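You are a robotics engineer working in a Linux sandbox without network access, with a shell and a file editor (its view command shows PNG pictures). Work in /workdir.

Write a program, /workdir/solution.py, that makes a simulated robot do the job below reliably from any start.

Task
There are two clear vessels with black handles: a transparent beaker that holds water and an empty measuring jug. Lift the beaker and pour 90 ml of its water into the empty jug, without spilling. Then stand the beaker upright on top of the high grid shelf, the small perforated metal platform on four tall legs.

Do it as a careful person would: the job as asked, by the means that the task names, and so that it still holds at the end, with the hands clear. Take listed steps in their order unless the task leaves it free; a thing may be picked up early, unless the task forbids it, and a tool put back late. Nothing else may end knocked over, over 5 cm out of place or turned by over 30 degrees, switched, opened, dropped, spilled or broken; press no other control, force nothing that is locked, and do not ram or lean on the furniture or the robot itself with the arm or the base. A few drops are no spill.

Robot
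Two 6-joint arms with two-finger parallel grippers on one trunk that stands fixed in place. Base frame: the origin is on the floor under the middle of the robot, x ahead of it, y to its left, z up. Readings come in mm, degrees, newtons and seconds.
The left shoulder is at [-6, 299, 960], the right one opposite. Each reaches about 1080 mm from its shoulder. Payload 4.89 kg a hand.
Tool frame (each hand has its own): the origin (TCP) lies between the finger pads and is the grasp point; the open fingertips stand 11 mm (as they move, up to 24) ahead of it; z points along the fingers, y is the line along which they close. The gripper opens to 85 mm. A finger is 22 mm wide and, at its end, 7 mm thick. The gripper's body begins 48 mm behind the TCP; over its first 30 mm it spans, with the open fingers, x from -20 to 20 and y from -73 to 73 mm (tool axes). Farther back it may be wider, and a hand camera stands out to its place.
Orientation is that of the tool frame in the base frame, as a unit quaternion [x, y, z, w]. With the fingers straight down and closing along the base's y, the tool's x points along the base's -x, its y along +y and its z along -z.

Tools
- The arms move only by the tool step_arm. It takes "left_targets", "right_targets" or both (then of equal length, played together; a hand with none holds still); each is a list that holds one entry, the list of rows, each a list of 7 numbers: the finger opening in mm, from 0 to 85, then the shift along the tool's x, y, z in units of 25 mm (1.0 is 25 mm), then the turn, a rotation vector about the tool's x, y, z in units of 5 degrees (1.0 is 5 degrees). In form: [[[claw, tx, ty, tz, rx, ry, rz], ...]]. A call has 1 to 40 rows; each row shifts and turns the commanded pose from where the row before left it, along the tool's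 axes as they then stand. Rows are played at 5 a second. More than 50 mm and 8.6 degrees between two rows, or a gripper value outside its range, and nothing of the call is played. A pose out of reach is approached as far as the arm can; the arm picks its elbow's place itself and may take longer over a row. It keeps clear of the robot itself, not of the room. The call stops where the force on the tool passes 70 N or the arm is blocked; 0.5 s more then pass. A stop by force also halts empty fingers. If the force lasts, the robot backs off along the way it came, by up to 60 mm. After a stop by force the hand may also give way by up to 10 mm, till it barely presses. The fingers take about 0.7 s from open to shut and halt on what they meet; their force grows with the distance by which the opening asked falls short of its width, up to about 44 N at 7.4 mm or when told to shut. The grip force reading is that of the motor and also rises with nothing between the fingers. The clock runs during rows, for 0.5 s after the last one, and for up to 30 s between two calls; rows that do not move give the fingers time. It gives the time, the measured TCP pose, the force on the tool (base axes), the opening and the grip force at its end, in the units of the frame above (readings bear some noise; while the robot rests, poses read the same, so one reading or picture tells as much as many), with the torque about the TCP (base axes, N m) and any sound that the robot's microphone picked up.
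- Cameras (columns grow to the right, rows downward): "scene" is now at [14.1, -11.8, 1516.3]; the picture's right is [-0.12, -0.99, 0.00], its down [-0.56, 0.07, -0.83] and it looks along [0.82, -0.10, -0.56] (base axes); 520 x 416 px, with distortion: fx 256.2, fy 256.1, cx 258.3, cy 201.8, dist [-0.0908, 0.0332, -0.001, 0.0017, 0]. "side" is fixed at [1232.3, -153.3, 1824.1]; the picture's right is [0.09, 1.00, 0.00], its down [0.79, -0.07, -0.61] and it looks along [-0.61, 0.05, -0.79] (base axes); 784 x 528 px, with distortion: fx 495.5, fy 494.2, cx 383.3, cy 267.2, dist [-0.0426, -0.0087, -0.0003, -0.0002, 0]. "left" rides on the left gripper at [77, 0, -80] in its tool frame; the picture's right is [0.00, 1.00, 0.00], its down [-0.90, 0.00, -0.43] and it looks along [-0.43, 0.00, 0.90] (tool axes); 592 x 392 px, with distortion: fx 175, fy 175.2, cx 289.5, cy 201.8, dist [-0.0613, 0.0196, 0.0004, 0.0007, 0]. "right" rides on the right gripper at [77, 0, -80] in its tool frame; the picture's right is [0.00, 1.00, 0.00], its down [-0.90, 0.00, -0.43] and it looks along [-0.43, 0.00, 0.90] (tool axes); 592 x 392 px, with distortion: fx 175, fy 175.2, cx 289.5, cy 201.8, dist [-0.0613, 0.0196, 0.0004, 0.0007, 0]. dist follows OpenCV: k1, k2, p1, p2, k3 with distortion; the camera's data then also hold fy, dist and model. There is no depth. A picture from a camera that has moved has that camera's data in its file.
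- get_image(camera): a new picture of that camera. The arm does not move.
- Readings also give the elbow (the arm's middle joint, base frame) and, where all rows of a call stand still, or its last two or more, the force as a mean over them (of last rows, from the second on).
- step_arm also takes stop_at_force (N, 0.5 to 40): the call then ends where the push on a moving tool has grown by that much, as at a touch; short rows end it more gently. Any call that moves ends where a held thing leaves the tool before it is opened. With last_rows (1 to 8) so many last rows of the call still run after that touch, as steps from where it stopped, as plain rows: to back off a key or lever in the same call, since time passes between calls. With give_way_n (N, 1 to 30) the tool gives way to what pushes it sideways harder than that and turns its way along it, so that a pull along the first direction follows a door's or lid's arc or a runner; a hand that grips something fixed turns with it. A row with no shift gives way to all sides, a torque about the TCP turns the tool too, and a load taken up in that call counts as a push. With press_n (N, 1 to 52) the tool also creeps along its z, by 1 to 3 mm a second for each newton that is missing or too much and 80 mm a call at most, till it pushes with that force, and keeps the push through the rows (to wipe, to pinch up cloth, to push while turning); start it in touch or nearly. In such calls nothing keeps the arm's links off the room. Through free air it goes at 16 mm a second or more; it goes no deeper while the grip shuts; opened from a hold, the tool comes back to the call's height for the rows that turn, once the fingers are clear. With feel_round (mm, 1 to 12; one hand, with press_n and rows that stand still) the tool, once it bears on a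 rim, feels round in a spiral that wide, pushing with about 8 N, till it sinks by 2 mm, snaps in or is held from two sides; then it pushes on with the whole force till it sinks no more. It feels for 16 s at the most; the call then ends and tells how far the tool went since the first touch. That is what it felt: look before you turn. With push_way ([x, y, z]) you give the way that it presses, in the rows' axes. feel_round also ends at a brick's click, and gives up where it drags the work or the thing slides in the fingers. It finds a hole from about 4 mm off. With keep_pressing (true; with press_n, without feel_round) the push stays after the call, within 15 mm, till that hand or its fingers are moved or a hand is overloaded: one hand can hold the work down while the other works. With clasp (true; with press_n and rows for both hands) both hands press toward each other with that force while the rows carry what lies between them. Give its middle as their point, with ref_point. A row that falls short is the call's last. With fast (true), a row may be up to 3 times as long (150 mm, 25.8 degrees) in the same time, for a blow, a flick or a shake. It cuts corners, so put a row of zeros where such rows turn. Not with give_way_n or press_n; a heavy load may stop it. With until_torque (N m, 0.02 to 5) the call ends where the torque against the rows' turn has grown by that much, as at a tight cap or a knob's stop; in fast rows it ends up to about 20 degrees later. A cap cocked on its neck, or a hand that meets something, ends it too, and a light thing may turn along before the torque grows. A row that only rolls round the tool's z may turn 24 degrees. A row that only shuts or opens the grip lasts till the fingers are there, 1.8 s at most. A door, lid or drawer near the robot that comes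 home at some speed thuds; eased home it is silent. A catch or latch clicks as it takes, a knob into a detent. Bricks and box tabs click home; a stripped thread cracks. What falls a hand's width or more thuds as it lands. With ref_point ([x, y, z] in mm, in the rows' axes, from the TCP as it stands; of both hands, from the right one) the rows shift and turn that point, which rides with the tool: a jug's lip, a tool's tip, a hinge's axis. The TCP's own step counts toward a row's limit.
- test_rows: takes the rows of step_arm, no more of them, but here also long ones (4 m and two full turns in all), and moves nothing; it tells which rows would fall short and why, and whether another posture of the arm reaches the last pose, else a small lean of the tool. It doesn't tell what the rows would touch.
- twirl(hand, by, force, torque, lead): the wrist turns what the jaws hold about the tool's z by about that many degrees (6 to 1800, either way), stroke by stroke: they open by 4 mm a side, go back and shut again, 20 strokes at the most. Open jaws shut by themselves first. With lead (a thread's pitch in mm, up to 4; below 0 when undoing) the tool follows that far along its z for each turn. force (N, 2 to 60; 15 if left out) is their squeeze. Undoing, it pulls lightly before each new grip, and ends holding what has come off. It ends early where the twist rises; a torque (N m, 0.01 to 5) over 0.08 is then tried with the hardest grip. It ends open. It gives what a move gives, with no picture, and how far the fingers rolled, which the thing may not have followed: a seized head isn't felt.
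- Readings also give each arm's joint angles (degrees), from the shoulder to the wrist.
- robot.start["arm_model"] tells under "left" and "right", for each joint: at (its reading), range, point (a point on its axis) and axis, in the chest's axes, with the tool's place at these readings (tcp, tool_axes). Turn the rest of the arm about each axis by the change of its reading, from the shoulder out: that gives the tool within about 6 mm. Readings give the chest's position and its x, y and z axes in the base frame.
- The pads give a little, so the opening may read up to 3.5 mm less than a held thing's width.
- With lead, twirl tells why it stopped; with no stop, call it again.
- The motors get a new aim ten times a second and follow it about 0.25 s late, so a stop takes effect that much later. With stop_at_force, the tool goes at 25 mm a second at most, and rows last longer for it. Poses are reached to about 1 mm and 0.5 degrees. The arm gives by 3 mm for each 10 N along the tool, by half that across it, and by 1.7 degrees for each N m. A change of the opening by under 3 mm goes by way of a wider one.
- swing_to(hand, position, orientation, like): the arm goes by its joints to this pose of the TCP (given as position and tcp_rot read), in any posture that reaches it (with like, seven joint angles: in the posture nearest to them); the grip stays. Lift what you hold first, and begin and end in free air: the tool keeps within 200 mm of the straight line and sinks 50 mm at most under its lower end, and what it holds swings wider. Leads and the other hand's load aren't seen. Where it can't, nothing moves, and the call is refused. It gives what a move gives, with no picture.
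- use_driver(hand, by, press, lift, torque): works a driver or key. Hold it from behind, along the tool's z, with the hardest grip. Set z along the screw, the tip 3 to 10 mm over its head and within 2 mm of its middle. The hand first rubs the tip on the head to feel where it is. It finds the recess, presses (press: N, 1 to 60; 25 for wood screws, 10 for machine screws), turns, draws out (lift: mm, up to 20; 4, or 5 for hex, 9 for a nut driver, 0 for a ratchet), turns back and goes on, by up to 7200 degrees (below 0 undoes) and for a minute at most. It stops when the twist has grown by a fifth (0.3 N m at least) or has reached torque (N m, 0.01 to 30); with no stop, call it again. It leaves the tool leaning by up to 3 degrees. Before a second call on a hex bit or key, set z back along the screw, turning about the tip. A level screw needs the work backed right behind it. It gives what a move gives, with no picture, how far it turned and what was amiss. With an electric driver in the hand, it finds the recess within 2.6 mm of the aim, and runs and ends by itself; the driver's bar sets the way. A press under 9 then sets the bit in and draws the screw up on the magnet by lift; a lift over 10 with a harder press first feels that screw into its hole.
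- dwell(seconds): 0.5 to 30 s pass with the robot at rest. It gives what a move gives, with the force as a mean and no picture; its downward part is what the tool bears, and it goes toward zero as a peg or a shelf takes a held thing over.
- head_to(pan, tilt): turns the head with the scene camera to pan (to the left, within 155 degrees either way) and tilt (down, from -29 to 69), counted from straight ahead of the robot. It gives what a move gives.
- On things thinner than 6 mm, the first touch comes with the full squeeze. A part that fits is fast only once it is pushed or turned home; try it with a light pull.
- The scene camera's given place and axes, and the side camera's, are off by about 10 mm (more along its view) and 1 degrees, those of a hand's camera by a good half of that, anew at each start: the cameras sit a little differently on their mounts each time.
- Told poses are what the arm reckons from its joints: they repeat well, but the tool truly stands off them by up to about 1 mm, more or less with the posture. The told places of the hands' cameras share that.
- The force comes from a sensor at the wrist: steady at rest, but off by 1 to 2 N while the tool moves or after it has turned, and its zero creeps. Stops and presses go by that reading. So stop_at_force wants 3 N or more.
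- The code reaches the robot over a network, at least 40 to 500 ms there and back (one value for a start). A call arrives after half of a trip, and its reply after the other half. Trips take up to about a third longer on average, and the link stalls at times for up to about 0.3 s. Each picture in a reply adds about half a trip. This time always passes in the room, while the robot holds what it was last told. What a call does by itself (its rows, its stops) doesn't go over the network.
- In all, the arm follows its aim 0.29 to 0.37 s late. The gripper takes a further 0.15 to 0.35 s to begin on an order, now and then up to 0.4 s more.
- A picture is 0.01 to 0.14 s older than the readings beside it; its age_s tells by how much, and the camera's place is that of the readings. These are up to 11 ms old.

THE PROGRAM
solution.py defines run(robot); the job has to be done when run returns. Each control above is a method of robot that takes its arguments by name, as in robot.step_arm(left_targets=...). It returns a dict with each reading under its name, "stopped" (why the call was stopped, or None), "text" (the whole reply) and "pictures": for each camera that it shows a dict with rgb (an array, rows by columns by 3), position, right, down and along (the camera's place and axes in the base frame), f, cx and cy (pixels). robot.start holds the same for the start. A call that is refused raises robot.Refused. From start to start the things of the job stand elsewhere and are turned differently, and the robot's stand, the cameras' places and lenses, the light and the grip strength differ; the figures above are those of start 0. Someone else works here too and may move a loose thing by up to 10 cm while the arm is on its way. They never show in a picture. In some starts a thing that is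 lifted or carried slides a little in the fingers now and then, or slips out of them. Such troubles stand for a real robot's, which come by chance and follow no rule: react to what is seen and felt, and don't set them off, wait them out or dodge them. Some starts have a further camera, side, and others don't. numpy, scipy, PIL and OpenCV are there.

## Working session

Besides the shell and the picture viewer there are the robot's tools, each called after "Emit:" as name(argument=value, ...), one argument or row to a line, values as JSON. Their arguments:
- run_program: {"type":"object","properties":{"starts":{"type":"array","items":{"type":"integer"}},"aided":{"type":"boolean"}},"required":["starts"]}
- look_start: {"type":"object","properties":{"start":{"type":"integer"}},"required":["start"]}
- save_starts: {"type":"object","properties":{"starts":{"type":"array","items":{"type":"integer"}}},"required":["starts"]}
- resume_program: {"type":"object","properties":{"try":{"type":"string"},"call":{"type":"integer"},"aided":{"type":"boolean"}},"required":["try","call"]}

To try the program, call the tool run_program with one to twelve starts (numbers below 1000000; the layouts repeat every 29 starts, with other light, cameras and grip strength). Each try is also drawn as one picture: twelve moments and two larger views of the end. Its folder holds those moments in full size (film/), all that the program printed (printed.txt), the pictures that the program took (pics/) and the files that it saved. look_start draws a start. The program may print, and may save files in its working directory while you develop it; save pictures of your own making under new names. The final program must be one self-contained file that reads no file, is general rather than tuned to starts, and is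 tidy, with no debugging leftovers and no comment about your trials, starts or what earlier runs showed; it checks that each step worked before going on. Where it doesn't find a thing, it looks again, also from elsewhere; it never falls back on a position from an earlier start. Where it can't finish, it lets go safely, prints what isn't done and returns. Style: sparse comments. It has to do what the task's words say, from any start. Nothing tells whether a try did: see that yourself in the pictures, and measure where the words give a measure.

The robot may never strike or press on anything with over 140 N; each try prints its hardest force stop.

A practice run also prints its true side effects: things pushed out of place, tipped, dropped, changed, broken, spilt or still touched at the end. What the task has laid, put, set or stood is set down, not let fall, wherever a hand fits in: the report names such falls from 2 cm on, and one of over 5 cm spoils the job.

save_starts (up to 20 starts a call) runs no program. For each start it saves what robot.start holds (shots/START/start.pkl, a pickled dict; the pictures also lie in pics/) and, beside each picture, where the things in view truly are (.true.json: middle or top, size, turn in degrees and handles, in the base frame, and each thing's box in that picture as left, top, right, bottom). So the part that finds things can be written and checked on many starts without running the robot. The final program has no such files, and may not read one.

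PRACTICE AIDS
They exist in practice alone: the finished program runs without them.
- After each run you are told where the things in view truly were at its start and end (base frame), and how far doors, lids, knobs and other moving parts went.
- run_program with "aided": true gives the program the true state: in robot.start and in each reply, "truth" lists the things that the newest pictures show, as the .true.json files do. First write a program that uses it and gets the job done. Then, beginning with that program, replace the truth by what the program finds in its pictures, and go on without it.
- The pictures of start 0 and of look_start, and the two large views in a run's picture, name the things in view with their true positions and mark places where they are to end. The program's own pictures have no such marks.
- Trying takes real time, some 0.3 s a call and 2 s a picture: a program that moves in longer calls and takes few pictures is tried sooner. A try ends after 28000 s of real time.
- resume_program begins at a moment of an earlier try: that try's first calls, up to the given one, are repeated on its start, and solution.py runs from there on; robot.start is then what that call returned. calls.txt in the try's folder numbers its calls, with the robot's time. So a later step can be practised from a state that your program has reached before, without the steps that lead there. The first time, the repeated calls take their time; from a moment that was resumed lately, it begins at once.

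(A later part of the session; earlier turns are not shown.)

```bash
cd /workdir && cat dev/common.py dev/cam.py dev/ba.py dev/ortho.py dev/mont.py
```

```text
import pickle, json, glob, numpy as np, os
def load(s):
    st=pickle.load(open(f'/workdir/shots/{s}/start.pkl','rb'))
    T={}
    for f in glob.glob(f'/workdir/shots/{s}/pics/*.true.json'):
        for t in json.load(open(f))['things']: T[t['name']]=t
    return st,T
import cv2, numpy as np, pickle
from scipy.spatial.transform import Rotation as Rot
from scipy.optimize import least_squares
class View:
    def __init__(s,pic,mount=None):
        s.rgb=np.ascontiguousarray(pic['rgb'])
        s.told_eye=np.array(pic['position'],float)
        s.told_axes=Rot.from_matrix(np.column_stack([pic['right'],pic['down'],pic['along']])).as_matrix()
        s.f=np.array([pic['f'],pic.get('fy',pic['f'])]); s.c=np.array([pic['cx'],pic['cy']])
        s.dist=np.array(pic.get('dist',np.zeros(5)),float)
        s.remount(np.zeros(6) if mount is None else mount)
    def remount(s,m):
        s.eye=s.told_eye+s.told_axes@m[:3]
        s.axes=s.told_axes@Rot.from_rotvec(np.radians(m[3:6])).as_matrix()
    def bend(s,x,y):
        k1,k2,p1,p2,k3=s.dist; r=np.minimum(x*x+y*y,5)
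        g=1+r*(k1+r*(k2+r*k3))
        return x*g+2*p1*x*y+p2*(r+2*x*x),y*g+p1*(r+2*y*y)+2*p2*x*y
    def project(s,P):
        q=(np.asarray(P)-s.eye)@s.axes
        z=np.maximum(q[...,2],1e-3)
        return np.stack(s.bend(q[...,0]/z,q[...,1]/z),-1)*s.f+s.c
    def local_rays(s,uv):
        t=(np.asarray(uv,float)-s.c)/s.f; q=t.copy()
        for i in range(25): q+=0.7*(t-np.stack(s.bend(q[...,0],q[...,1]),-1))
        d=np.concatenate([q,np.ones(q.shape[:-1]+(1,))],-1)
        return d/np.linalg.norm(d,axis=-1,keepdims=True)
    def rays(s,uv): return s.local_rays(uv)@s.axes.T
def loadlog(run):
    out=[]
    for tag,cam,r,st in pickle.load(open(f'/workdir/runs/{run}/log.pkl','rb')):
        v=View(r['pictures'][cam]); v.tag=tag; v.cam=cam; v.truth={t['name']:t for t in r.get('truth',[])}; v.st=st; out.append(v)
    return out
def features(v):
    if not hasattr(v,'uv'):
        g=cv2.cvtColor(v.rgb,cv2.COLOR_RGB2GRAY)
        k,d=cv2.SIFT_create(2500,contrastThreshold=0.02,enable_precise_upscale=True).detectAndCompute(g,None)
        v.uv=np.array([p.pt for p in k]); v.desc=np.sqrt(d/d.sum(1,keepdims=True))
def match(a,b):
    features(a);features(b)
    S=a.desc@b.desc.T
    j=S.argmax(1); i=np.arange(len(j)); best=S[i,j].copy(); mutual=S.argmax(0)[j]==i
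    S[i,j]=0; second=S.max(1)
    ok=mutual&((1-best)<0.6*(1-second))
    return i[ok],j[ok]
from cam import *
import itertools
def pairs_of(V,maxang=65):
    out=[]
    for ia,ib in itertools.combinations(range(len(V)),2):
        a,b=V[ia],V[ib]
        if a.axes[:,2]@b.axes[:,2]<np.cos(np.radians(maxang)) or np.linalg.norm(a.eye-b.eye)<20: continue
        i,j=match(a,b)
        ua,ub=a.uv[i],b.uv[j]
        k=np.linalg.norm(ua-ub,axis=1)>3
        out.append((ia,ib,ua[k],ub[k]))
    return out
def epi(a,b,la,lb):
    da,db=la@a.axes.T,lb@b.axes.T; t=b.eye-a.eye; t/=np.linalg.norm(t)
    na,nb=np.cross(t,da),np.cross(t,db)
    return 175*(na*db).sum(1)/np.sqrt((na*na).sum(1)+(nb*nb).sum(1)+1e-9)
def calib(V,PP,free=False,intr=False):
    L=[(ia,ib,V[ia].local_rays(ua),V[ib].local_rays(ub)) for ia,ib,ua,ub in PP]
    c0=V[0].c.copy();f0=V[0].f.copy()
    def res(x):
        nonlocal L
        for i,v in enumerate(V): v.remount(x[:6]+(x[9+6*i:15+6*i] if free else 0))
        if intr:
            for v in V: v.c=c0+x[6:8]; v.f=f0+x[8]
            L=[(ia,ib,V[ia].local_rays(ua),V[ib].local_rays(ub)) for ia,ib,ua,ub in PP]
        return np.concatenate([epi(V[ia],V[ib],la,lb) for ia,ib,la,lb in L])
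    x=np.zeros(9+(6*len(V) if free else 0))
    sig=np.r_[10,10,10,1,1,1,5,5,5,np.tile([.1,.1,.1,.01,.01,.01],len(V) if free else 0)]
    for s in (4,2,1,.5,.3,.3,.3):
        r=res(x); w=1/(1+(r/s)**2)
        J=np.array([(res(x+1e-3*e)-r)/1e-3 for e in np.eye(len(x))]).T
        A=J*w[:,None]/0.25
        H=A.T@A+np.diag(1/sig**2)
        x=x-np.linalg.solve(H,A.T@(r*w/0.25)+x/sig**2)
    r=res(x)
    print('n',len(r),'inl',(abs(r)<1).sum(),'med',np.median(abs(r[abs(r)<1])).round(3),'x',x[:9].round(2),'sd',np.sqrt(np.diag(np.linalg.inv(H)))[:6].round(3))
    if free: print('per view sd',x[9:].reshape(-1,6).std(0).round(3))
    return x
if __name__=='__main__':
  for run,n in (('004_start28',25),('004_start2',19)):
    V=loadlog(run)[:n]; PP=pairs_of(V)
    calib(V,PP)
    for sub in ([0,1,2],[0,1,2,4],[0,1,2,6,7],[0,4,6,7,12],[11,12,13,14,17]):
        W=[V[i] for i in sub]; print(sub,end=' ');calib(W,pairs_of(W))
    x=calib(V,PP,True)
    pickle.dump(V,open(f'/workdir/dev/{run}.pkl','wb'))
    calib(V,PP,False,True)
from cam import *
def vframe(t,off=13):
    y=np.radians(t['yaw']); R=Rot.from_euler('z',y).as_matrix()
    return np.array(t['centre'])+R@[off,0,-55],R
def sample(v,P,interp=cv2.INTER_CUBIC):
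    uv=v.project(P).astype(np.float32)
    return cv2.remap(v.rgb,uv[...,0],uv[...,1],interp)
def grid(im,xs,ys,step=10):
    im=im.copy()
    for x in np.arange(-200,200,step):
        if xs.min()<=x<=xs.max():
            i=int(np.argmin(abs(xs-x)))
            for y in np.arange(-200,200,step):
                if ys.min()<=y<=ys.max():
                    j=int(np.argmin(abs(ys-y))); cv2.circle(im,(i,j),2 if (x%50==0 and y%50==0) else 1,(0,0,255),-1)
    return im
if __name__=='__main__':
    V=pickle.load(open('004_start28.pkl','rb'))
    o,R=vframe(V[0].truth['cloudy measuring jug'])
    xs=np.arange(-105,85,.22); zs=np.arange(125,-10,-.22); ys=np.arange(67.5,-67.5,-.22)
    ims=[]
    for i in (22,17):
        X,Z=np.meshgrid(xs,zs); ims.append(grid(sample(V[i],o+np.stack([X,0*X,Z],-1)@R.T),xs,zs))
    for i in (8,9,10,13):
        X,Y=np.meshgrid(xs,ys); ims.append(grid(sample(V[i],o+np.stack([X,Y,0*X+108],-1)@R.T),xs,ys))
    cv2.imwrite('m.png',np.vstack([np.hstack(ims[i:i+2]) for i in (0,2,4)])[...,::-1])
import sys,cv2,numpy as np,glob,os
def mont(files,out='/workdir/dev/m.png',cols=3,scale=1.0,flip=True):
    ims=[]
    for f in files:
        im=cv2.imread(f) if isinstance(f,str) else f
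        if isinstance(f,str) and flip and ('left' in f or 'right' in f): im=im[::-1,::-1]
        im=cv2.resize(im,(int(592*scale),int(392*scale)),interpolation=cv2.INTER_CUBIC)
        if isinstance(f,str): cv2.putText(im,os.path.basename(f),(5,15),0,0.5,(0,255,255),1)
        ims.append(im)
    while len(ims)%cols: ims.append(np.zeros_like(ims[0]))
    cv2.imwrite(out,np.vstack([np.hstack(ims[i:i+cols]) for i in range(0,len(ims),cols)]))
if __name__=='__main__':
    mont(sys.argv[4:],sys.argv[1],int(sys.argv[2]),float(sys.argv[3]))
```

Emit:
run_program(
  starts=[0,1,3,5,11,13],
  aided=true,
)

```text
start 0: the program ran to its end; ended at 153 s after 117 calls; force stops 0; side effects: none; picture: runs/006_start0/film.png
truly, at the start (base frame, mm): transparent beaker middle [943.0, -181.0, 946.0], turned -113.0 degrees; cloudy measuring jug middle [716.0, 191.0, 915.0], turned 79.0 degrees; high grid shelf top [631.0, -402.0, 1041.0], turned 0.0 degrees
truly, at the end (base frame, mm): transparent beaker middle [636.0, -390.0, 1096.0], turned -120.0 degrees; cloudy measuring jug middle [716.0, 191.0, 915.0], turned 79.0 degrees; high grid shelf top [631.0, -402.0, 1041.0], turned 0.0 degrees; measuring cup middle [691.0, -17.0, 877.0], turned 103.0 degrees; measuring cup middle [828.0, -37.0, 882.0], turned 63.0 degrees; measuring cup middle [821.0, -42.0, 875.0], turned 63.0 degrees
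truly, parts that move: wax paper box lid turns from 0 (shut) to 130 (open) degrees: 18.6 at the start, 18.6 to 18.6 on the way, 18.6 at the end; upright clamp handle slides from 0 (shut) to -43 (open) mm: 0 at the start, 0 to 0 on the way, 0 at the end; upright clamp screw turns from 0 (shut) to 3700 (open) degrees: 7.3 at the start, 7.3 to 7.3 on the way, 7.3 at the end; upright clamp pad slides from -58 (shut) to 42 (open) mm: 0.1 at the start, 0.1 to 0.1 on the way, 0.1 at the end
ar along as the tool got 17.6 [0.1, -0.5, 0.3] [636.0, -390.0, 1096.0] -120.0 0 inhand [[-14.0, -65.0, 35.0], [-2.0, 1.0, 3.0]] [716.0, 191.0, 915.0]
open left 147.9 None 34.3 [-0.1, 0.1, -0.4] [636.0, -390.0, 1096.0] -120.0 0 inhand [[-14.0, -65.0, 35.0], [-2.0, -0.0, 2.0]] [716.0, 191.0, 915.0]
b55 left 150.9 None 34.3 [-0.4, -0.4, -0.7] [636.0, -390.0, 1096.0] -120.0 0 inhand [[-13.0, -65.0, 90.0], [-1.0, -0.0, 57.0]] [716.0, 191.0, 915.0]
b130 left 152.9 None 34.3 [0.0, -0.3, -0.4] [636.0, -390.0, 1096.0] -120.0 0 inhand [[-14.0, -65.0, 166.0], [-2.0, 1.0, 132.0]] [716.0, 191.0, 915.0]
.                                                                                                                                                                                                                                                                                                                                                                                                                                                                                                                                                                                                                                                                                                                                                                                                                                                                                                                                                                                                                                                                                                                                                                                                                                                                                                                                                                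                                                                                                                                                                                                                                                                                                                                                                                                                                                                                                                                                                                                            .

start 1: the program ran to its end; ended at 162 s after 117 calls; force stops 0; side effects: none; picture: runs/006_start1/film.png
truly, at the start (base frame, mm): transparent beaker middle [943.0, -81.0, 946.0], turned -113.0 degrees; cloudy measuring jug middle [659.0, 289.0, 915.0], turned 111.0 degrees; high grid shelf top [631.0, -302.0, 1041.0], turned 0.0 degrees
truly, at the end (base frame, mm): transparent beaker middle [637.0, -291.0, 1096.0], turned -120.0 degrees; cloudy measuring jug middle [659.0, 289.0, 915.0], turned 111.0 degrees; high grid shelf top [631.0, -302.0, 1041.0], turned 0.0 degrees; measuring cup middle [691.0, 83.0, 877.0], turned 103.0 degrees; measuring cup middle [828.0, 63.0, 882.0], turned 63.0 degrees; measuring cup middle [821.0, 58.0, 875.0], turned 63.0 degrees
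truly, parts that move: wax paper box lid turns from 0 (shut) to 130 (open) degrees: 18.6 at the start, 18.6 to 18.6 on the way, 18.6 at the end; upright clamp handle slides from 0 (shut) to -43 (open) mm: 0 at the start, 0 to 0 on the way, 0 at the end; upright clamp screw turns from 0 (shut) to 3700 (open) degrees: 7.3 at the start, 7.3 to 7.3 on the way, 7.3 at the end; upright clamp pad slides from -58 (shut) to 42 (open) mm: 0.1 at the start, 0.1 to 0.1 on the way, 0.1 at the end
 far along as the tool got 17.6 [0.7, 0.1, 0.5] [637.0, -291.0, 1096.0] -120.0 0 inhand [[-14.0, -65.0, 37.0], [-2.0, -1.0, 4.0]] [659.0, 289.0, 915.0]
open left 156.0 None 33.5 [0.3, 0.1, -0.1] [637.0, -291.0, 1096.0] -120.0 0 inhand [[-14.0, -65.0, 37.0], [-2.0, -1.0, 3.0]] [659.0, 289.0, 915.0]
b55 left 159.2 None 33.5 [0.4, -0.6, -0.9] [637.0, -291.0, 1096.0] -120.0 0 inhand [[-15.0, -65.0, 92.0], [-3.0, -0.0, 58.0]] [659.0, 289.0, 915.0]
b130 left 161.3 None 33.5 [0.5, 0.1, -0.8] [637.0, -291.0, 1096.0] -120.0 0 inhand [[-13.0, -65.0, 167.0], [-1.0, -1.0, 133.0]] [659.0, 289.0, 915.0]
.                                                                                                                                                                                                                                                                                                                                                                                                                                                                                                                                                                                                                                                                                                                                                                                                                                                                                                                                                                                                                                                                                                                                                                                                                                                                                                                                                                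                                                                                                                                                                                                                                                                                                                                                                                                                                                                                                                                                                                                            .

start 3: the program ran to its end; ended at 150 s after 117 calls; force stops 0; side effects: none; picture: runs/006_start3/film.png
truly, at the start (base frame, mm): transparent beaker middle [943.0, -131.0, 946.0], turned -113.0 degrees; cloudy measuring jug middle [762.0, 274.0, 915.0], turned 180.0 degrees; high grid shelf top [631.0, -352.0, 1041.0], turned 0.0 degrees
truly, at the end (base frame, mm): transparent beaker middle [614.0, -323.0, 1096.0], turned -158.0 degrees; cloudy measuring jug middle [761.0, 247.0, 915.0], turned -172.0 degrees; high grid shelf top [631.0, -352.0, 1041.0], turned 0.0 degrees; measuring cup middle [691.0, 33.0, 877.0], turned 103.0 degrees; measuring cup middle [828.0, 13.0, 882.0], turned 63.0 degrees; measuring cup middle [821.0, 8.0, 875.0], turned 63.0 degrees
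truly, parts that move: wax paper box lid turns from 0 (shut) to 130 (open) degrees: 18.6 at the start, 18.6 to 18.6 on the way, 18.6 at the end; upright clamp handle slides from 0 (shut) to -43 (open) mm: 0 at the start, 0 to 0 on the way, 0 at the end; upright clamp screw turns from 0 (shut) to 3700 (open) degrees: 7.3 at the start, 7.3 to 7.3 on the way, 7.3 at the end; upright clamp pad slides from -58 (shut) to 42 (open) mm: 0.1 at the start, 0.1 to 0.1 on the way, 0.1 at the end
as far along as the tool got 18.0 [-0.9, -0.5, 2.7] [615.0, -321.0, 1102.0] -141.0 13 inhand [[25.0, -73.0, 34.0], [18.0, -1.0, 22.0]] [761.0, 247.0, 915.0]
open left 145.0 None 34.0 [-0.1, 0.5, -1.2] [614.0, -323.0, 1096.0] -158.0 0 inhand [[29.0, -75.0, 40.0], [7.0, -4.0, 40.0]] [761.0, 247.0, 915.0]
b55 left 147.9 None 34.0 [0.1, 0.3, -0.8] [614.0, -323.0, 1096.0] -158.0 0 inhand [[27.0, -76.0, 92.0], [5.0, -5.0, 93.0]] [761.0, 247.0, 915.0]
b130 left 149.9 None 34.0 [0.9, 0.1, -0.6] [614.0, -323.0, 1096.0] -158.0 0 inhand [[28.0, -77.0, 169.0], [7.0, -6.0, 170.0]] [761.0, 247.0, 915.0]
.                                                                                                                                                                                                                                                                                                                                                                                                                                                                                                                                                                                                                                                                                                                                                                                                                                                                                                                                                                                                                                                                                                                                                                                                                                                                                                                                                                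                                                                                                                                                                                                                                                                                                                                                                                                                                                                                                                                                                                                            .

start 5: the program ran to its end; ended at 182 s after 117 calls; force stops 0; side effects: none; picture: runs/006_start5/film.png
truly, at the start (base frame, mm): transparent beaker middle [943.0, -181.0, 946.0], turned -113.0 degrees; cloudy measuring jug middle [703.0, 187.0, 915.0], turned -124.0 degrees; high grid shelf top [631.0, -402.0, 1041.0], turned 0.0 degrees
truly, at the end (base frame, mm): transparent beaker middle [636.0, -389.0, 1096.0], turned -122.0 degrees; cloudy measuring jug middle [703.0, 187.0, 915.0], turned -124.0 degrees; high grid shelf top [631.0, -402.0, 1041.0], turned 0.0 degrees; measuring cup middle [691.0, -17.0, 877.0], turned 103.0 degrees; measuring cup middle [828.0, -37.0, 882.0], turned 63.0 degrees; measuring cup middle [821.0, -42.0, 875.0], turned 63.0 degrees
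truly, parts that move: wax paper box lid turns from 0 (shut) to 130 (open) degrees: 18.6 at the start, 18.6 to 18.6 on the way, 18.6 at the end; upright clamp handle slides from 0 (shut) to -43 (open) mm: 0 at the start, 0 to 0 on the way, 0 at the end; upright clamp screw turns from 0 (shut) to 3700 (open) degrees: 7.3 at the start, 7.3 to 7.3 on the way, 7.3 at the end; upright clamp pad slides from -58 (shut) to 42 (open) mm: 0.1 at the start, 0.1 to 0.1 on the way, 0.1 at the end
ne, as far along as the tool got 17.5 [0.4, 0.2, 0.0] [637.0, -391.0, 1098.0] -120.0 3 inhand [[-12.0, -65.0, 39.0], [-2.0, -0.0, 4.0]] [703.0, 187.0, 915.0]
open left 175.6 None 33.5 [0.5, 0.0, -0.1] [636.0, -389.0, 1096.0] -122.0 0 inhand [[-10.0, -65.0, 38.0], [2.0, 1.0, 5.0]] [703.0, 187.0, 915.0]
b55 left 179.2 None 33.5 [0.3, -0.3, -0.8] [636.0, -389.0, 1096.0] -122.0 0 inhand [[-9.0, -65.0, 93.0], [3.0, 1.0, 60.0]] [703.0, 187.0, 915.0]
b130 left 181.7 None 33.5 [0.2, -0.1, -0.6] [636.0, -389.0, 1096.0] -122.0 0 inhand [[-10.0, -65.0, 168.0], [2.0, 1.0, 135.0]] [703.0, 187.0, 915.0]
.                                                                                                                                                                                                                                                                                                                                                                                                                                                                                                                                                                                                                                                                                                                                                                                                                                                                                                                                                                                                                                                                                                                                                                                                                                                                                                                                                                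                                                                                                                                                                                                                                                                                                                                                                                                                                                                                                                                                                                                            .

start 11: the program ran to its end; ended at 159 s after 117 calls; force stops 0; side effects: none; picture: runs/006_start11/film.png
truly, at the start (base frame, mm): transparent beaker middle [943.0, -181.0, 946.0], turned -113.0 degrees; cloudy measuring jug middle [670.0, 145.0, 915.0], turned 5.0 degrees; high grid shelf top [631.0, -402.0, 1041.0], turned 0.0 degrees
truly, at the end (base frame, mm): transparent beaker middle [637.0, -391.0, 1096.0], turned -121.0 degrees; cloudy measuring jug middle [670.0, 145.0, 915.0], turned 5.0 degrees; high grid shelf top [631.0, -402.0, 1041.0], turned 0.0 degrees; measuring cup middle [691.0, -17.0, 877.0], turned 103.0 degrees; measuring cup middle [828.0, -37.0, 882.0], turned 63.0 degrees; measuring cup middle [821.0, -42.0, 875.0], turned 63.0 degrees
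truly, parts that move: wax paper box lid turns from 0 (shut) to 130 (open) degrees: 18.6 at the start, 18.6 to 18.6 on the way, 18.6 at the end; upright clamp handle slides from 0 (shut) to -43 (open) mm: 0 at the start, 0 to 0 on the way, 0 at the end; upright clamp screw turns from 0 (shut) to 3700 (open) degrees: 7.3 at the start, 7.3 to 7.3 on the way, 7.3 at the end; upright clamp pad slides from -58 (shut) to 42 (open) mm: 0.1 at the start, 0.1 to 0.1 on the way, 0.1 at the end
as far along as the tool got 17.5 [0.1, -0.5, 0.7] [637.0, -391.0, 1096.0] -121.0 0 inhand [[-14.0, -65.0, 36.0], [-2.0, 0.0, 3.0]] [670.0, 145.0, 915.0]
open left 153.4 None 34.5 [0.0, -0.3, 0.2] [637.0, -391.0, 1096.0] -121.0 0 inhand [[-14.0, -65.0, 36.0], [-2.0, 0.0, 3.0]] [670.0, 145.0, 915.0]
b55 left 156.5 None 34.5 [0.4, -0.4, -0.3] [637.0, -391.0, 1096.0] -121.0 0 inhand [[-15.0, -64.0, 91.0], [-3.0, 1.0, 58.0]] [670.0, 145.0, 915.0]
b130 left 158.6 None 34.5 [0.3, -0.7, -0.5] [637.0, -391.0, 1096.0] -121.0 0 inhand [[-13.0, -65.0, 167.0], [-1.0, 0.0, 133.0]] [670.0, 145.0, 915.0]
.                                                                                                                                                                                                                                                                                                                                                                                                                                                                                                                                                                                                                                                                                                                                                                                                                                                                                                                                                                                                                                                                                                                                                                                                                                                                                                                                                                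                                                                                                                                                                                                                                                                                                                                                                                                                                                                                                                                                                                                            .

start 13: the program ran to its end; ended at 157 s after 117 calls; force stops 0; side effects: none; picture: runs/006_start13/film.png
truly, at the start (base frame, mm): transparent beaker middle [943.0, -131.0, 946.0], turned -113.0 degrees; cloudy measuring jug middle [791.0, 231.0, 915.0], turned -103.0 degrees; high grid shelf top [631.0, -352.0, 1041.0], turned 0.0 degrees
truly, at the end (base frame, mm): transparent beaker middle [635.0, -340.0, 1096.0], turned -120.0 degrees; cloudy measuring jug middle [788.0, 227.0, 915.0], turned -105.0 degrees; high grid shelf top [631.0, -352.0, 1041.0], turned 0.0 degrees; measuring cup middle [691.0, 33.0, 877.0], turned 103.0 degrees; measuring cup middle [828.0, 13.0, 882.0], turned 63.0 degrees; measuring cup middle [821.0, 8.0, 875.0], turned 63.0 degrees
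truly, parts that move: wax paper box lid turns from 0 (shut) to 130 (open) degrees: 18.6 at the start, 18.6 to 18.6 on the way, 18.6 at the end; upright clamp handle slides from 0 (shut) to -43 (open) mm: 0 at the start, 0 to 0 on the way, 0 at the end; upright clamp screw turns from 0 (shut) to 3700 (open) degrees: 7.3 at the start, 7.3 to 7.3 on the way, 7.3 at the end; upright clamp pad slides from -58 (shut) to 42 (open) mm: 0.1 at the start, 0.1 to 0.1 on the way, 0.1 at the end
 as far along as the tool got 17.7 [-0.3, -0.2, 0.7] [636.0, -339.0, 1096.0] -120.0 1 inhand [[1.0, -65.0, 49.0], [14.0, -0.0, 14.0]] [788.0, 227.0, 915.0]
open left 151.6 None 34.4 [0.6, 0.2, 0.1] [635.0, -340.0, 1096.0] -120.0 0 inhand [[1.0, -66.0, 49.0], [13.0, -2.0, 14.0]] [788.0, 227.0, 915.0]
b55 left 154.8 None 34.4 [0.4, -0.1, -0.2] [635.0, -340.0, 1096.0] -120.0 0 inhand [[1.0, -66.0, 103.0], [13.0, -2.0, 68.0]] [788.0, 227.0, 915.0]
b130 left 156.9 None 34.4 [1.0, -0.1, -0.3] [635.0, -340.0, 1096.0] -120.0 0 inhand [[1.0, -67.0, 180.0], [13.0, -2.0, 144.0]] [788.0, 227.0, 915.0]
.                                                                                                                                                                                                                                                                                                                                                                                                                                                                                                                                                                                                                                                                                                                                                                                                                                                                                                                                                                                                                                                                                                                                                                                                                                                                                                                                                                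                                                                                                                                                                                                                                                                                                                                                                                                                                                                                                                                                                                                            .
```

```bash
cd /workdir && for s in 3 13 5; do echo == $s; cut -c1-230 runs/006_start$s/printed.txt | grep -v '^s[0-9]' | grep -v '^d[0-9.]*_[01]'; done
```

```text
== 3
!! None {'left': [0.1, 0.2], 'right': [7.3, 1.9]}
pre150 left 20.3 None 34.0 [-0.9, -1.0, 1.5] [943.0, -131.0, 946.0] -113.0 0 inhand [[4.0, -67.0, 205.0], [17.0, -2.0, 171.0]] [762.0, 274.0, 915.0]
shelf right 20.3 None 34.0 [-0.9, -1.0, 1.5] [943.0, -131.0, 946.0] -113.0 0 inhand [[4.0, -67.0, 205.0], [17.0, -2.0, 171.0]] [762.0, 274.0, 915.0]
pre100 left 21.7 None 34.0 [-1.0, -1.2, 1.7] [943.0, -131.0, 946.0] -113.0 0 inhand [[-13.0, -66.0, 137.0], [-0.0, -1.0, 103.0]] [762.0, 274.0, 915.0]
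pre50 left 23.7 None 34.0 [-0.3, -0.7, 1.9] [943.0, -131.0, 946.0] -113.0 0 inhand [[-15.0, -66.0, 87.0], [-2.0, -1.0, 53.0]] [762.0, 274.0, 915.0]
at left 27.7 None 34.0 [-0.5, -0.2, -0.4] [943.0, -131.0, 946.0] -113.0 0 inhand [[-15.0, -66.0, 36.0], [-2.0, -1.0, 2.0]] [762.0, 274.0, 915.0]
held left 29.4 None 17.6 [-0.1, -0.3, 0.6] [943.0, -130.0, 946.0] -113.0 0 inhand [[-15.0, -65.0, 35.0], [-2.0, -0.0, 2.0]] [762.0, 274.0, 915.0]
lift left 32.2 None 17.6 [-0.3, -0.2, -3.3] [920.0, -115.0, 976.0] -128.0 11 inhand [[15.0, -72.0, 32.0], [12.0, -1.0, 12.0]] [762.0, 274.0, 915.0]
lift2 left 35.4 None 17.6 [0.4, -0.9, -3.4] [879.0, -92.0, 1052.0] -128.0 11 inhand [[15.0, -71.0, 32.0], [12.0, 0.0, 12.0]] [762.0, 274.0, 915.0]
lift3 left 37.6 None 17.6 [0.5, -0.8, -3.0] [879.0, -92.0, 1052.0] -128.0 11 inhand [[15.0, -71.0, 33.0], [12.0, 0.0, 12.0]] [762.0, 274.0, 915.0]
[(np.float64(345.6208202768035), -10, [269.0, -27.0, 25.0]), (np.float64(404.28731429314695), 0, [271.0, -39.0, 25.0]), (np.float64(313.3070860240439), 10, [250.0, -21.0, 25.0]), (np.float64(145.2708041863474), 20, [220.0, 12.0, 2
!! None {'right': [54.3, 7.8]}
w0 right 41.8 None 17.6 [0.8, -0.2, -2.6] [879.0, -92.0, 1052.0] -128.0 11 inhand [[15.0, -71.0, 33.0], [12.0, -0.0, 12.0]] [762.0, 274.0, 915.0]
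!! None {'right': [135.3, 7.8]}
w1 right 42.9 None 17.6 [0.7, -0.4, -2.6] [879.0, -92.0, 1052.0] -128.0 11 inhand [[15.0, -71.0, 33.0], [12.0, 0.0, 12.0]] [762.0, 274.0, 915.0]
!! None {'right': [104.8, 7.8]}
w2 right 43.9 None 17.6 [0.6, -0.6, -2.4] [879.0, -92.0, 1052.0] -128.0 11 inhand [[15.0, -71.0, 33.0], [12.0, 0.0, 12.0]] [762.0, 274.0, 915.0]
w3 right 45.8 None 17.6 [0.2, -0.5, -2.4] [879.0, -92.0, 1052.0] -128.0 11 inhand [[15.0, -71.0, 33.0], [13.0, 1.0, 12.0]] [762.0, 274.0, 915.0]
over left 52.6 None 17.6 [0.0, -0.6, -2.9] [746.0, 371.0, 1039.0] -113.0 10 inhand [[15.0, -71.0, 34.0], [12.0, -0.0, 12.0]] [762.0, 274.0, 915.0]
over2 left 55.3 None 17.6 [0.4, -0.5, -3.1] [747.0, 370.0, 1039.0] -113.0 10 inhand [[14.0, -71.0, 35.0], [12.0, -0.0, 12.0]] [762.0, 274.0, 915.0]
ref right 55.3 None 17.6 [0.4, -0.5, -3.1] [747.0, 370.0, 1039.0] -113.0 10 inhand [[14.0, -71.0, 35.0], [12.0, -0.0, 12.0]] [762.0, 274.0, 915.0]
!! None {'left': [5.9, 1.6]}
t44 left 60.2 None 17.6 [0.3, 0.5, -3.6] [751.0, 397.0, 1042.0] -122.0 49 inhand [[16.0, -71.0, 36.0], [14.0, -0.0, 16.0]] [761.0, 256.0, 915.0]
ref44 right 60.2 None 17.6 [0.3, 0.5, -3.6] [751.0, 397.0, 1042.0] -122.0 49 inhand [[16.0, -71.0, 36.0], [14.0, 0.0, 17.0]] [761.0, 256.0, 915.0]
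p58 left 67.7 None 17.6 [0.9, 0.1, -2.8] [751.0, 377.0, 1047.0] -127.0 63 inhand [[18.0, -72.0, 42.0], [16.0, 0.0, 21.0]] [761.0, 256.0, 915.0]
d58_2 right 74.0 None 17.6 [0.9, -0.6, -2.7] [752.0, 382.0, 1046.0] -122.0 55 inhand [[18.0, -71.0, 41.0], [16.0, 0.0, 21.0]] [761.0, 256.0, 915.0]
p62 left 79.9 None 17.6 [0.8, -0.1, -2.6] [751.0, 375.0, 1048.0] -130.0 67 inhand [[18.0, -72.0, 42.0], [16.0, -0.0, 21.0]] [761.0, 256.0, 915.0]
d62_2 right 86.3 None 17.6 [0.5, -0.5, -2.2] [752.0, 381.0, 1047.0] -124.0 58 inhand [[18.0, -71.0, 42.0], [16.0, 0.0, 21.0]] [761.0, 256.0, 915.0]
p64.5 left 92.1 None 17.6 [0.8, -0.1, -2.5] [751.0, 374.0, 1047.0] -133.0 70 inhand [[19.0, -71.0, 42.0], [16.0, 0.0, 22.0]] [761.0, 256.0, 915.0]
d64.5_2 right 98.4 None 17.6 [0.7, -0.5, -1.9] [752.0, 380.0, 1047.0] -125.0 61 inhand [[19.0, -71.0, 42.0], [15.0, -0.0, 21.0]] [761.0, 256.0, 915.0]
p65.5 left 103.9 None 17.6 [0.9, 0.2, -2.2] [751.0, 374.0, 1048.0] -135.0 71 inhand [[19.0, -71.0, 42.0], [15.0, 0.0, 21.0]] [760.0, 256.0, 915.0]
d65.5_2 right 110.2 None 17.6 [0.7, -0.4, -2.1] [752.0, 379.0, 1047.0] -126.0 62 inhand [[18.0, -71.0, 43.0], [16.0, 0.0, 22.0]] [760.0, 256.0, 915.0]
up0 left 114.5 None 17.6 [-0.2, -0.3, -1.7] [744.0, 351.0, 1010.0] -115.0 15 inhand [[22.0, -72.0, 41.0], [17.0, -0.0, 22.0]] [761.0, 247.0, 915.0]
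up1 left 117.2 None 17.6 [0.0, -0.6, -1.8] [744.0, 351.0, 1010.0] -115.0 15 inhand [[22.0, -72.0, 41.0], [17.0, -0.0, 22.0]] [761.0, 247.0, 915.0]
end right 117.2 None 17.6 [0.0, -0.6, -1.8] [744.0, 351.0, 1010.0] -115.0 15 inhand [[22.0, -72.0, 41.0], [17.0, -0.0, 22.0]] [761.0, 247.0, 915.0]
e0 right 118.7 None 17.6 [-0.1, 0.0, -1.5] [744.0, 351.0, 1010.0] -115.0 15 inhand [[22.0, -72.0, 41.0], [18.0, -0.0, 22.0]] [761.0, 247.0, 915.0]
e1 right 120.2 None 17.6 [-0.3, -0.4, -2.0] [744.0, 351.0, 1010.0] -115.0 15 inhand [[22.0, -72.0, 41.0], [17.0, -0.0, 22.0]] [761.0, 247.0, 915.0]
e2 right 121.8 None 17.6 [-0.5, 0.0, -0.8] [744.0, 351.0, 1010.0] -115.0 15 inhand [[22.0, -72.0, 41.0], [17.0, -0.0, 22.0]] [761.0, 247.0, 915.0]
!! None {'right': [3.9, 0.4]}
above left 138.9 None 17.6 [0.3, -0.9, -1.5] [617.0, -325.0, 1112.0] -136.0 20 inhand [[25.0, -72.0, 40.0], [19.0, 0.0, 22.0]] [761.0, 247.0, 915.0]
!! None {'left': [19.9, 3.4]}
stopped in row 4 (left hand): the force on the tool changed by as much as was asked; the commanded pose now lies on the row's line, as far along as the tool got [ 0.4737284   3.93855951 30.15434697] [-0.38, 0.23, -0.08]
down left 142.3 stopped in row 4 (left hand): the force on the tool changed by as much as was asked; the commanded pose now lies on the row's line, as far along as the tool got 18.0 [-0.9, -0.5, 2.7] [615.0, -321.0, 1102.0] -141.0
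open left 145.0 None 34.0 [-0.1, 0.5, -1.2] [614.0, -323.0, 1096.0] -158.0 0 inhand [[29.0, -75.0, 40.0], [7.0, -4.0, 40.0]] [761.0, 247.0, 915.0]
b55 left 147.9 None 34.0 [0.1, 0.3, -0.8] [614.0, -323.0, 1096.0] -158.0 0 inhand [[27.0, -76.0, 92.0], [5.0, -5.0, 93.0]] [761.0, 247.0, 915.0]
b130 left 149.9 None 34.0 [0.9, 0.1, -0.6] [614.0, -323.0, 1096.0] -158.0 0 inhand [[28.0, -77.0, 169.0], [7.0, -6.0, 170.0]] [761.0, 247.0, 915.0]
.                                                                                                                                                                                                                                     
== 13
!! None {'left': [0.6, 0.2], 'right': [7.2, 1.9]}
pre150 left 21.9 None 33.6 [1.1, -1.4, 2.6] [943.0, -131.0, 946.0] -113.0 0 inhand [[5.0, -65.0, 206.0], [19.0, 0.0, 172.0]] [791.0, 231.0, 915.0]
shelf right 21.9 None 33.6 [1.1, -1.4, 2.6] [943.0, -131.0, 946.0] -113.0 0 inhand [[5.0, -65.0, 206.0], [19.0, 0.0, 172.0]] [791.0, 231.0, 915.0]
pre100 left 23.5 None 33.6 [0.3, -1.0, 2.8] [943.0, -131.0, 946.0] -113.0 0 inhand [[-14.0, -65.0, 136.0], [-1.0, -0.0, 102.0]] [791.0, 231.0, 915.0]
pre50 left 25.5 None 33.6 [0.6, -1.3, 2.7] [943.0, -131.0, 946.0] -113.0 0 inhand [[-16.0, -65.0, 87.0], [-2.0, 0.0, 52.0]] [791.0, 231.0, 915.0]
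at left 29.6 None 33.6 [-0.2, 0.0, -1.1] [943.0, -131.0, 946.0] -113.0 0 inhand [[-14.0, -65.0, 36.0], [-1.0, -0.0, 2.0]] [791.0, 231.0, 915.0]
held left 31.8 None 17.7 [-0.2, 0.3, -0.5] [943.0, -131.0, 946.0] -113.0 0 inhand [[-14.0, -66.0, 36.0], [-1.0, -0.0, 2.0]] [791.0, 231.0, 915.0]
lift left 34.7 None 17.7 [-0.1, 0.1, -3.0] [938.0, -126.0, 973.0] -112.0 3 inhand [[3.0, -65.0, 49.0], [14.0, -0.0, 14.0]] [791.0, 231.0, 915.0]
lift2 left 38.1 None 17.7 [0.3, -0.3, -3.0] [897.0, -103.0, 1049.0] -112.0 3 inhand [[3.0, -65.0, 50.0], [14.0, -0.0, 15.0]] [791.0, 231.0, 915.0]
lift3 left 40.4 None 17.7 [-0.2, -0.2, -2.1] [897.0, -103.0, 1049.0] -112.0 3 inhand [[3.0, -65.0, 49.0], [14.0, -0.0, 15.0]] [791.0, 231.0, 915.0]
[(np.float64(359.78554283995766), -10, [251.0, -30.0, 28.0]), (np.float64(392.50754678735353), 0, [234.0, -37.0, 28.0]), (np.float64(282.5565510951292), 10, [207.0, -15.0, 28.0]), (np.float64(107.86766777171528), 20, [171.0, 20.0,
!! None {'right': [9.4, 1.4]}
w0 right 45.0 None 17.7 [0.3, 0.5, -2.9] [897.0, -103.0, 1049.0] -112.0 3 inhand [[3.0, -65.0, 50.0], [14.0, -0.0, 15.0]] [791.0, 231.0, 915.0]
!! None {'right': [96.4, 1.4]}
w1 right 46.1 None 17.7 [0.4, 0.5, -2.9] [897.0, -103.0, 1049.0] -112.0 3 inhand [[3.0, -65.0, 49.0], [14.0, -0.0, 15.0]] [791.0, 231.0, 915.0]
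!! None {'right': [28.3, 0.6]}
w2 right 47.7 None 17.7 [0.3, 0.6, -3.3] [897.0, -103.0, 1049.0] -112.0 3 inhand [[3.0, -65.0, 49.0], [14.0, -0.0, 15.0]] [791.0, 231.0, 915.0]
!! None {'right': [80.8, 0.6]}
w3 right 48.8 None 17.7 [0.1, 0.3, -3.1] [897.0, -103.0, 1049.0] -112.0 3 inhand [[3.0, -65.0, 49.0], [14.0, -0.0, 15.0]] [791.0, 231.0, 915.0]
over left 54.9 None 17.7 [0.1, 0.0, -4.6] [803.0, 310.0, 1037.0] -100.0 3 inhand [[4.0, -65.0, 49.0], [14.0, -0.0, 15.0]] [791.0, 231.0, 915.0]
over2 left 57.7 None 17.7 [-0.1, 0.6, -4.3] [803.0, 310.0, 1038.0] -100.0 3 inhand [[3.0, -65.0, 49.0], [14.0, -0.0, 15.0]] [791.0, 231.0, 915.0]
ref right 57.7 None 17.7 [-0.1, 0.6, -4.3] [803.0, 310.0, 1038.0] -100.0 3 inhand [[3.0, -65.0, 49.0], [14.0, -0.0, 15.0]] [791.0, 231.0, 915.0]
!! None {'left': [4.5, 1.6]}
t44 left 63.3 None 17.7 [3.5, -1.9, -1.7] [808.0, 334.0, 1043.0] -100.0 46 inhand [[1.0, -65.0, 49.0], [14.0, 0.0, 15.0]] [789.0, 228.0, 915.0]
ref44 right 63.3 None 17.7 [3.5, -1.9, -1.7] [808.0, 334.0, 1043.0] -100.0 46 inhand [[1.0, -65.0, 49.0], [14.0, 0.0, 15.0]] [789.0, 228.0, 915.0]
p58 left 71.0 None 17.7 [4.1, -2.8, -1.6] [804.0, 328.0, 1051.0] -99.0 58 inhand [[1.0, -65.0, 49.0], [13.0, -1.0, 14.0]] [789.0, 228.0, 915.0]
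d58_2 right 77.8 None 17.7 [2.5, -2.6, -1.8] [805.0, 333.0, 1049.0] -99.0 50 inhand [[1.0, -65.0, 49.0], [13.0, 0.0, 15.0]] [789.0, 228.0, 915.0]
p62 left 83.9 None 17.7 [4.1, -3.5, -0.7] [804.0, 326.0, 1050.0] -98.0 62 inhand [[1.0, -65.0, 49.0], [13.0, 0.0, 15.0]] [789.0, 228.0, 915.0]
d62_2 right 90.6 None 17.7 [3.4, -2.7, -1.3] [805.0, 332.0, 1049.0] -98.0 54 inhand [[2.0, -65.0, 49.0], [14.0, -0.0, 15.0]] [789.0, 228.0, 915.0]
p64.5 left 96.5 None 17.7 [3.9, -2.5, -0.8] [804.0, 324.0, 1050.0] -99.0 65 inhand [[1.0, -65.0, 49.0], [13.0, 0.0, 15.0]] [789.0, 228.0, 915.0]
d64.5_2 right 103.2 None 17.7 [3.9, -2.5, -0.7] [804.0, 331.0, 1051.0] -99.0 56 inhand [[2.0, -65.0, 48.0], [13.0, 0.0, 14.0]] [789.0, 228.0, 915.0]
p65.5 left 109.0 None 17.7 [4.7, -3.5, -0.3] [804.0, 324.0, 1050.0] -98.0 66 inhand [[1.0, -64.0, 49.0], [14.0, 0.0, 14.0]] [789.0, 228.0, 915.0]
d65.5_2 right 115.7 None 17.7 [3.1, -3.2, -1.1] [804.0, 329.0, 1050.0] -98.0 57 inhand [[1.0, -65.0, 49.0], [14.0, 1.0, 15.0]] [789.0, 228.0, 915.0]
up0 left 120.2 None 17.7 [0.6, 3.8, 6.7] [801.0, 306.0, 1025.0] -99.0 1 inhand [[1.0, -65.0, 49.0], [14.0, -0.0, 14.0]] [789.0, 228.0, 915.0]
up1 left 123.0 None 17.7 [0.8, 2.9, 5.6] [801.0, 306.0, 1025.0] -99.0 1 inhand [[1.0, -65.0, 49.0], [14.0, -1.0, 15.0]] [789.0, 228.0, 915.0]
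end right 123.0 None 17.7 [0.8, 2.9, 5.6] [801.0, 306.0, 1025.0] -99.0 1 inhand [[1.0, -65.0, 49.0], [14.0, -1.0, 15.0]] [789.0, 228.0, 915.0]
e0 right 125.1 None 17.7 [0.8, 2.0, 5.1] [801.0, 306.0, 1025.0] -99.0 1 inhand [[1.0, -65.0, 49.0], [14.0, -1.0, 15.0]] [789.0, 228.0, 915.0]
e1 right 126.9 None 17.7 [1.1, 1.3, 3.9] [801.0, 306.0, 1025.0] -99.0 1 inhand [[1.0, -65.0, 48.0], [13.0, -0.0, 15.0]] [789.0, 228.0, 915.0]
e2 right 128.6 None 17.7 [0.7, 1.2, 3.8] [801.0, 306.0, 1025.0] -99.0 1 inhand [[1.0, -65.0, 48.0], [13.0, -0.0, 15.0]] [789.0, 228.0, 915.0]
!! None {'left': [3.6, 1.1]}
above left 145.7 None 17.7 [0.0, -0.1, -1.8] [635.0, -340.0, 1127.0] -119.0 1 inhand [[1.0, -65.0, 49.0], [13.0, -0.0, 14.0]] [788.0, 227.0, 915.0]
!! None {'left': [9.0, 1.5]}
stopped in row 5 (left hand): the force on the tool changed by as much as was asked; the commanded pose now lies on the row's line, as far along as the tool got [-0.2262716   1.63855951 18.65434697] [0.01, 0.01, -0.02]
down left 149.7 stopped in row 5 (left hand): the force on the tool changed by as much as was asked; the commanded pose now lies on the row's line, as far along as the tool got 17.7 [-0.3, -0.2, 0.7] [636.0, -339.0, 1096.0] -120.0
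open left 151.6 None 34.4 [0.6, 0.2, 0.1] [635.0, -340.0, 1096.0] -120.0 0 inhand [[1.0, -66.0, 49.0], [13.0, -2.0, 14.0]] [788.0, 227.0, 915.0]
b55 left 154.8 None 34.4 [0.4, -0.1, -0.2] [635.0, -340.0, 1096.0] -120.0 0 inhand [[1.0, -66.0, 103.0], [13.0, -2.0, 68.0]] [788.0, 227.0, 915.0]
b130 left 156.9 None 34.4 [1.0, -0.1, -0.3] [635.0, -340.0, 1096.0] -120.0 0 inhand [[1.0, -67.0, 180.0], [13.0, -2.0, 144.0]] [788.0, 227.0, 915.0]
.                                                                                                                                                                                                                                     
== 5
!! None {'left': [1.5, 0.4], 'right': [7.1, 1.7]}
pre150 left 26.2 None 34.0 [0.5, -0.4, -0.7] [943.0, -181.0, 946.0] -113.0 0 inhand [[5.0, -65.0, 206.0], [18.0, 0.0, 171.0]] [703.0, 187.0, 915.0]
shelf right 26.2 None 34.0 [0.5, -0.4, -0.7] [943.0, -181.0, 946.0] -113.0 0 inhand [[5.0, -65.0, 206.0], [18.0, 0.0, 171.0]] [703.0, 187.0, 915.0]
pre100 left 28.7 None 34.0 [0.8, -0.2, -0.2] [943.0, -181.0, 946.0] -113.0 0 inhand [[-14.0, -65.0, 136.0], [-1.0, -0.0, 102.0]] [703.0, 187.0, 915.0]
pre50 left 31.0 None 34.0 [0.5, -0.2, -0.4] [943.0, -181.0, 946.0] -113.0 0 inhand [[-15.0, -66.0, 86.0], [-2.0, -1.0, 52.0]] [703.0, 187.0, 915.0]
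at left 35.4 None 34.0 [0.2, -0.1, 0.2] [943.0, -181.0, 946.0] -113.0 0 inhand [[-15.0, -66.0, 36.0], [-2.0, -0.0, 2.0]] [703.0, 187.0, 915.0]
held left 37.7 None 17.5 [0.0, -0.3, -0.1] [943.0, -180.0, 946.0] -113.0 0 inhand [[-14.0, -65.0, 36.0], [-2.0, 0.0, 3.0]] [703.0, 187.0, 915.0]
lift left 41.0 None 17.5 [0.4, -0.1, -3.2] [939.0, -178.0, 993.0] -113.0 4 inhand [[-12.0, -65.0, 38.0], [-2.0, -0.0, 4.0]] [703.0, 187.0, 915.0]
lift2 left 44.8 None 17.5 [0.7, -0.4, -3.5] [899.0, -155.0, 1067.0] -113.0 4 inhand [[-12.0, -65.0, 39.0], [-1.0, -0.0, 4.0]] [703.0, 187.0, 915.0]
lift3 left 47.4 None 17.5 [0.7, -0.4, -3.0] [898.0, -155.0, 1067.0] -113.0 4 inhand [[-12.0, -66.0, 39.0], [-1.0, -0.0, 4.0]] [703.0, 187.0, 915.0]
[(np.float64(368.1950265031592), -10, [317.0, -31.0, 28.0]), (np.float64(369.49734868916823), 0, [293.0, -32.0, 28.0]), (np.float64(241.8017217912889), 10, [256.0, -7.0, 28.0]), (np.float64(62.13104572762076), 20, [207.0, 29.0, 28
w0 right 52.4 None 17.5 [0.3, -0.2, -2.5] [898.0, -155.0, 1067.0] -113.0 4 inhand [[-12.0, -66.0, 39.0], [-1.0, -0.0, 4.0]] [703.0, 187.0, 915.0]
w1 right 54.6 None 17.5 [0.4, -0.3, -2.8] [899.0, -155.0, 1067.0] -113.0 4 inhand [[-12.0, -65.0, 39.0], [-1.0, -0.0, 4.0]] [703.0, 187.0, 915.0]
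w2 right 56.7 None 17.5 [0.1, -0.2, -2.9] [898.0, -155.0, 1067.0] -113.0 4 inhand [[-12.0, -65.0, 38.0], [-1.0, -0.0, 4.0]] [703.0, 187.0, 915.0]
w3 right 58.6 None 17.5 [0.1, -0.2, -2.7] [898.0, -155.0, 1067.0] -113.0 4 inhand [[-12.0, -66.0, 39.0], [-1.0, -0.0, 4.0]] [703.0, 187.0, 915.0]
over left 65.7 None 17.5 [0.8, -1.2, -2.2] [710.0, 264.0, 1056.0] -99.0 4 inhand [[-12.0, -65.0, 38.0], [-2.0, -0.0, 4.0]] [703.0, 187.0, 915.0]
over2 left 68.9 None 17.5 [0.7, -1.1, -2.1] [710.0, 264.0, 1056.0] -99.0 4 inhand [[-12.0, -65.0, 38.0], [-2.0, -0.0, 4.0]] [703.0, 187.0, 915.0]
ref right 68.9 None 17.5 [0.7, -1.1, -2.1] [710.0, 264.0, 1056.0] -99.0 4 inhand [[-12.0, -65.0, 38.0], [-2.0, -0.0, 4.0]] [703.0, 187.0, 915.0]
t44 left 75.0 None 17.5 [-0.8, -0.1, -1.5] [715.0, 282.0, 1060.0] -100.0 46 inhand [[-12.0, -65.0, 39.0], [-2.0, 0.0, 4.0]] [703.0, 187.0, 915.0]
ref44 right 75.0 None 17.5 [-0.8, -0.1, -1.5] [715.0, 282.0, 1060.0] -100.0 46 inhand [[-12.0, -65.0, 39.0], [-2.0, 0.0, 4.0]] [703.0, 187.0, 915.0]
p58 left 83.7 None 17.5 [-0.6, 0.1, -0.3] [713.0, 275.0, 1059.0] -100.0 60 inhand [[-12.0, -65.0, 39.0], [-2.0, 0.0, 4.0]] [703.0, 187.0, 915.0]
d58_2 right 92.0 None 17.5 [-0.9, -0.8, -0.7] [714.0, 280.0, 1059.0] -99.0 51 inhand [[-12.0, -65.0, 39.0], [-2.0, -1.0, 4.0]] [703.0, 187.0, 915.0]
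p62 left 98.7 None 17.5 [-1.1, -0.2, 0.3] [714.0, 272.0, 1057.0] -98.0 64 inhand [[-12.0, -65.0, 39.0], [-1.0, -0.0, 4.0]] [703.0, 187.0, 915.0]
d62_2 right 106.7 None 17.5 [-0.8, -0.8, 0.1] [714.0, 277.0, 1060.0] -100.0 55 inhand [[-13.0, -65.0, 39.0], [-2.0, -0.0, 4.0]] [703.0, 187.0, 915.0]
p64.5 left 113.2 None 17.5 [-1.0, -0.4, 0.5] [712.0, 269.0, 1056.0] -99.0 66 inhand [[-13.0, -65.0, 38.0], [-1.0, -0.0, 4.0]] [703.0, 187.0, 915.0]
d64.5_2 right 121.3 None 17.5 [-1.3, -0.8, 0.3] [714.0, 277.0, 1059.0] -100.0 57 inhand [[-12.0, -65.0, 39.0], [-2.0, 0.0, 4.0]] [703.0, 187.0, 915.0]
p65.5 left 127.7 None 17.5 [-1.0, 0.1, 0.8] [712.0, 269.0, 1056.0] -99.0 67 inhand [[-13.0, -65.0, 38.0], [-2.0, -0.0, 5.0]] [703.0, 187.0, 915.0]
d65.5_2 right 135.7 None 17.5 [-1.1, -0.8, 0.3] [714.0, 275.0, 1059.0] -99.0 58 inhand [[-13.0, -65.0, 39.0], [-2.0, -0.0, 4.0]] [703.0, 187.0, 915.0]
up0 left 140.8 None 17.5 [0.0, -0.6, -1.1] [712.0, 265.0, 1036.0] -100.0 4 inhand [[-12.0, -65.0, 39.0], [-2.0, -1.0, 4.0]] [703.0, 187.0, 915.0]
up1 left 144.0 None 17.5 [0.4, -0.6, -1.1] [712.0, 265.0, 1036.0] -100.0 4 inhand [[-12.0, -65.0, 39.0], [-2.0, -1.0, 4.0]] [703.0, 187.0, 915.0]
end right 144.0 None 17.5 [0.4, -0.6, -1.1] [712.0, 265.0, 1036.0] -100.0 4 inhand [[-12.0, -65.0, 39.0], [-2.0, -1.0, 4.0]] [703.0, 187.0, 915.0]
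e0 right 146.4 None 17.5 [0.2, -0.6, -1.5] [712.0, 264.0, 1036.0] -100.0 4 inhand [[-12.0, -66.0, 39.0], [-2.0, -1.0, 4.0]] [703.0, 187.0, 915.0]
e1 right 148.5 None 17.5 [0.0, -0.7, -1.4] [712.0, 265.0, 1036.0] -100.0 4 inhand [[-12.0, -65.0, 39.0], [-2.0, -1.0, 4.0]] [703.0, 187.0, 915.0]
e2 right 150.6 None 17.5 [0.1, -1.1, -1.5] [712.0, 264.0, 1036.0] -100.0 4 inhand [[-12.0, -66.0, 39.0], [-2.0, -1.0, 4.0]] [703.0, 187.0, 915.0]
above left 167.5 None 17.5 [0.5, 0.4, -1.6] [636.0, -391.0, 1145.0] -120.0 4 inhand [[-12.0, -65.0, 39.0], [-2.0, -0.0, 4.0]] [703.0, 187.0, 915.0]
stopped in row 11 (left hand): the force on the tool changed by as much as was asked; the commanded pose now lies on the row's line, as far along as the tool got [0.2737284  0.63855951 4.95434697] [0.0, 0.02, -0.03]
down left 173.2 stopped in row 11 (left hand): the force on the tool changed by as much as was asked; the commanded pose now lies on the row's line, as far along as the tool got 17.5 [0.4, 0.2, 0.0] [637.0, -391.0, 1098.0] -120.0 
open left 175.6 None 33.5 [0.5, 0.0, -0.1] [636.0, -389.0, 1096.0] -122.0 0 inhand [[-10.0, -65.0, 38.0], [2.0, 1.0, 5.0]] [703.0, 187.0, 915.0]
b55 left 179.2 None 33.5 [0.3, -0.3, -0.8] [636.0, -389.0, 1096.0] -122.0 0 inhand [[-9.0, -65.0, 93.0], [3.0, 1.0, 60.0]] [703.0, 187.0, 915.0]
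b130 left 181.7 None 33.5 [0.2, -0.1, -0.6] [636.0, -389.0, 1096.0] -122.0 0 inhand [[-10.0, -65.0, 168.0], [2.0, 1.0, 135.0]] [703.0, 187.0, 915.0]
.                                                                                                                                                                                                                                     
```

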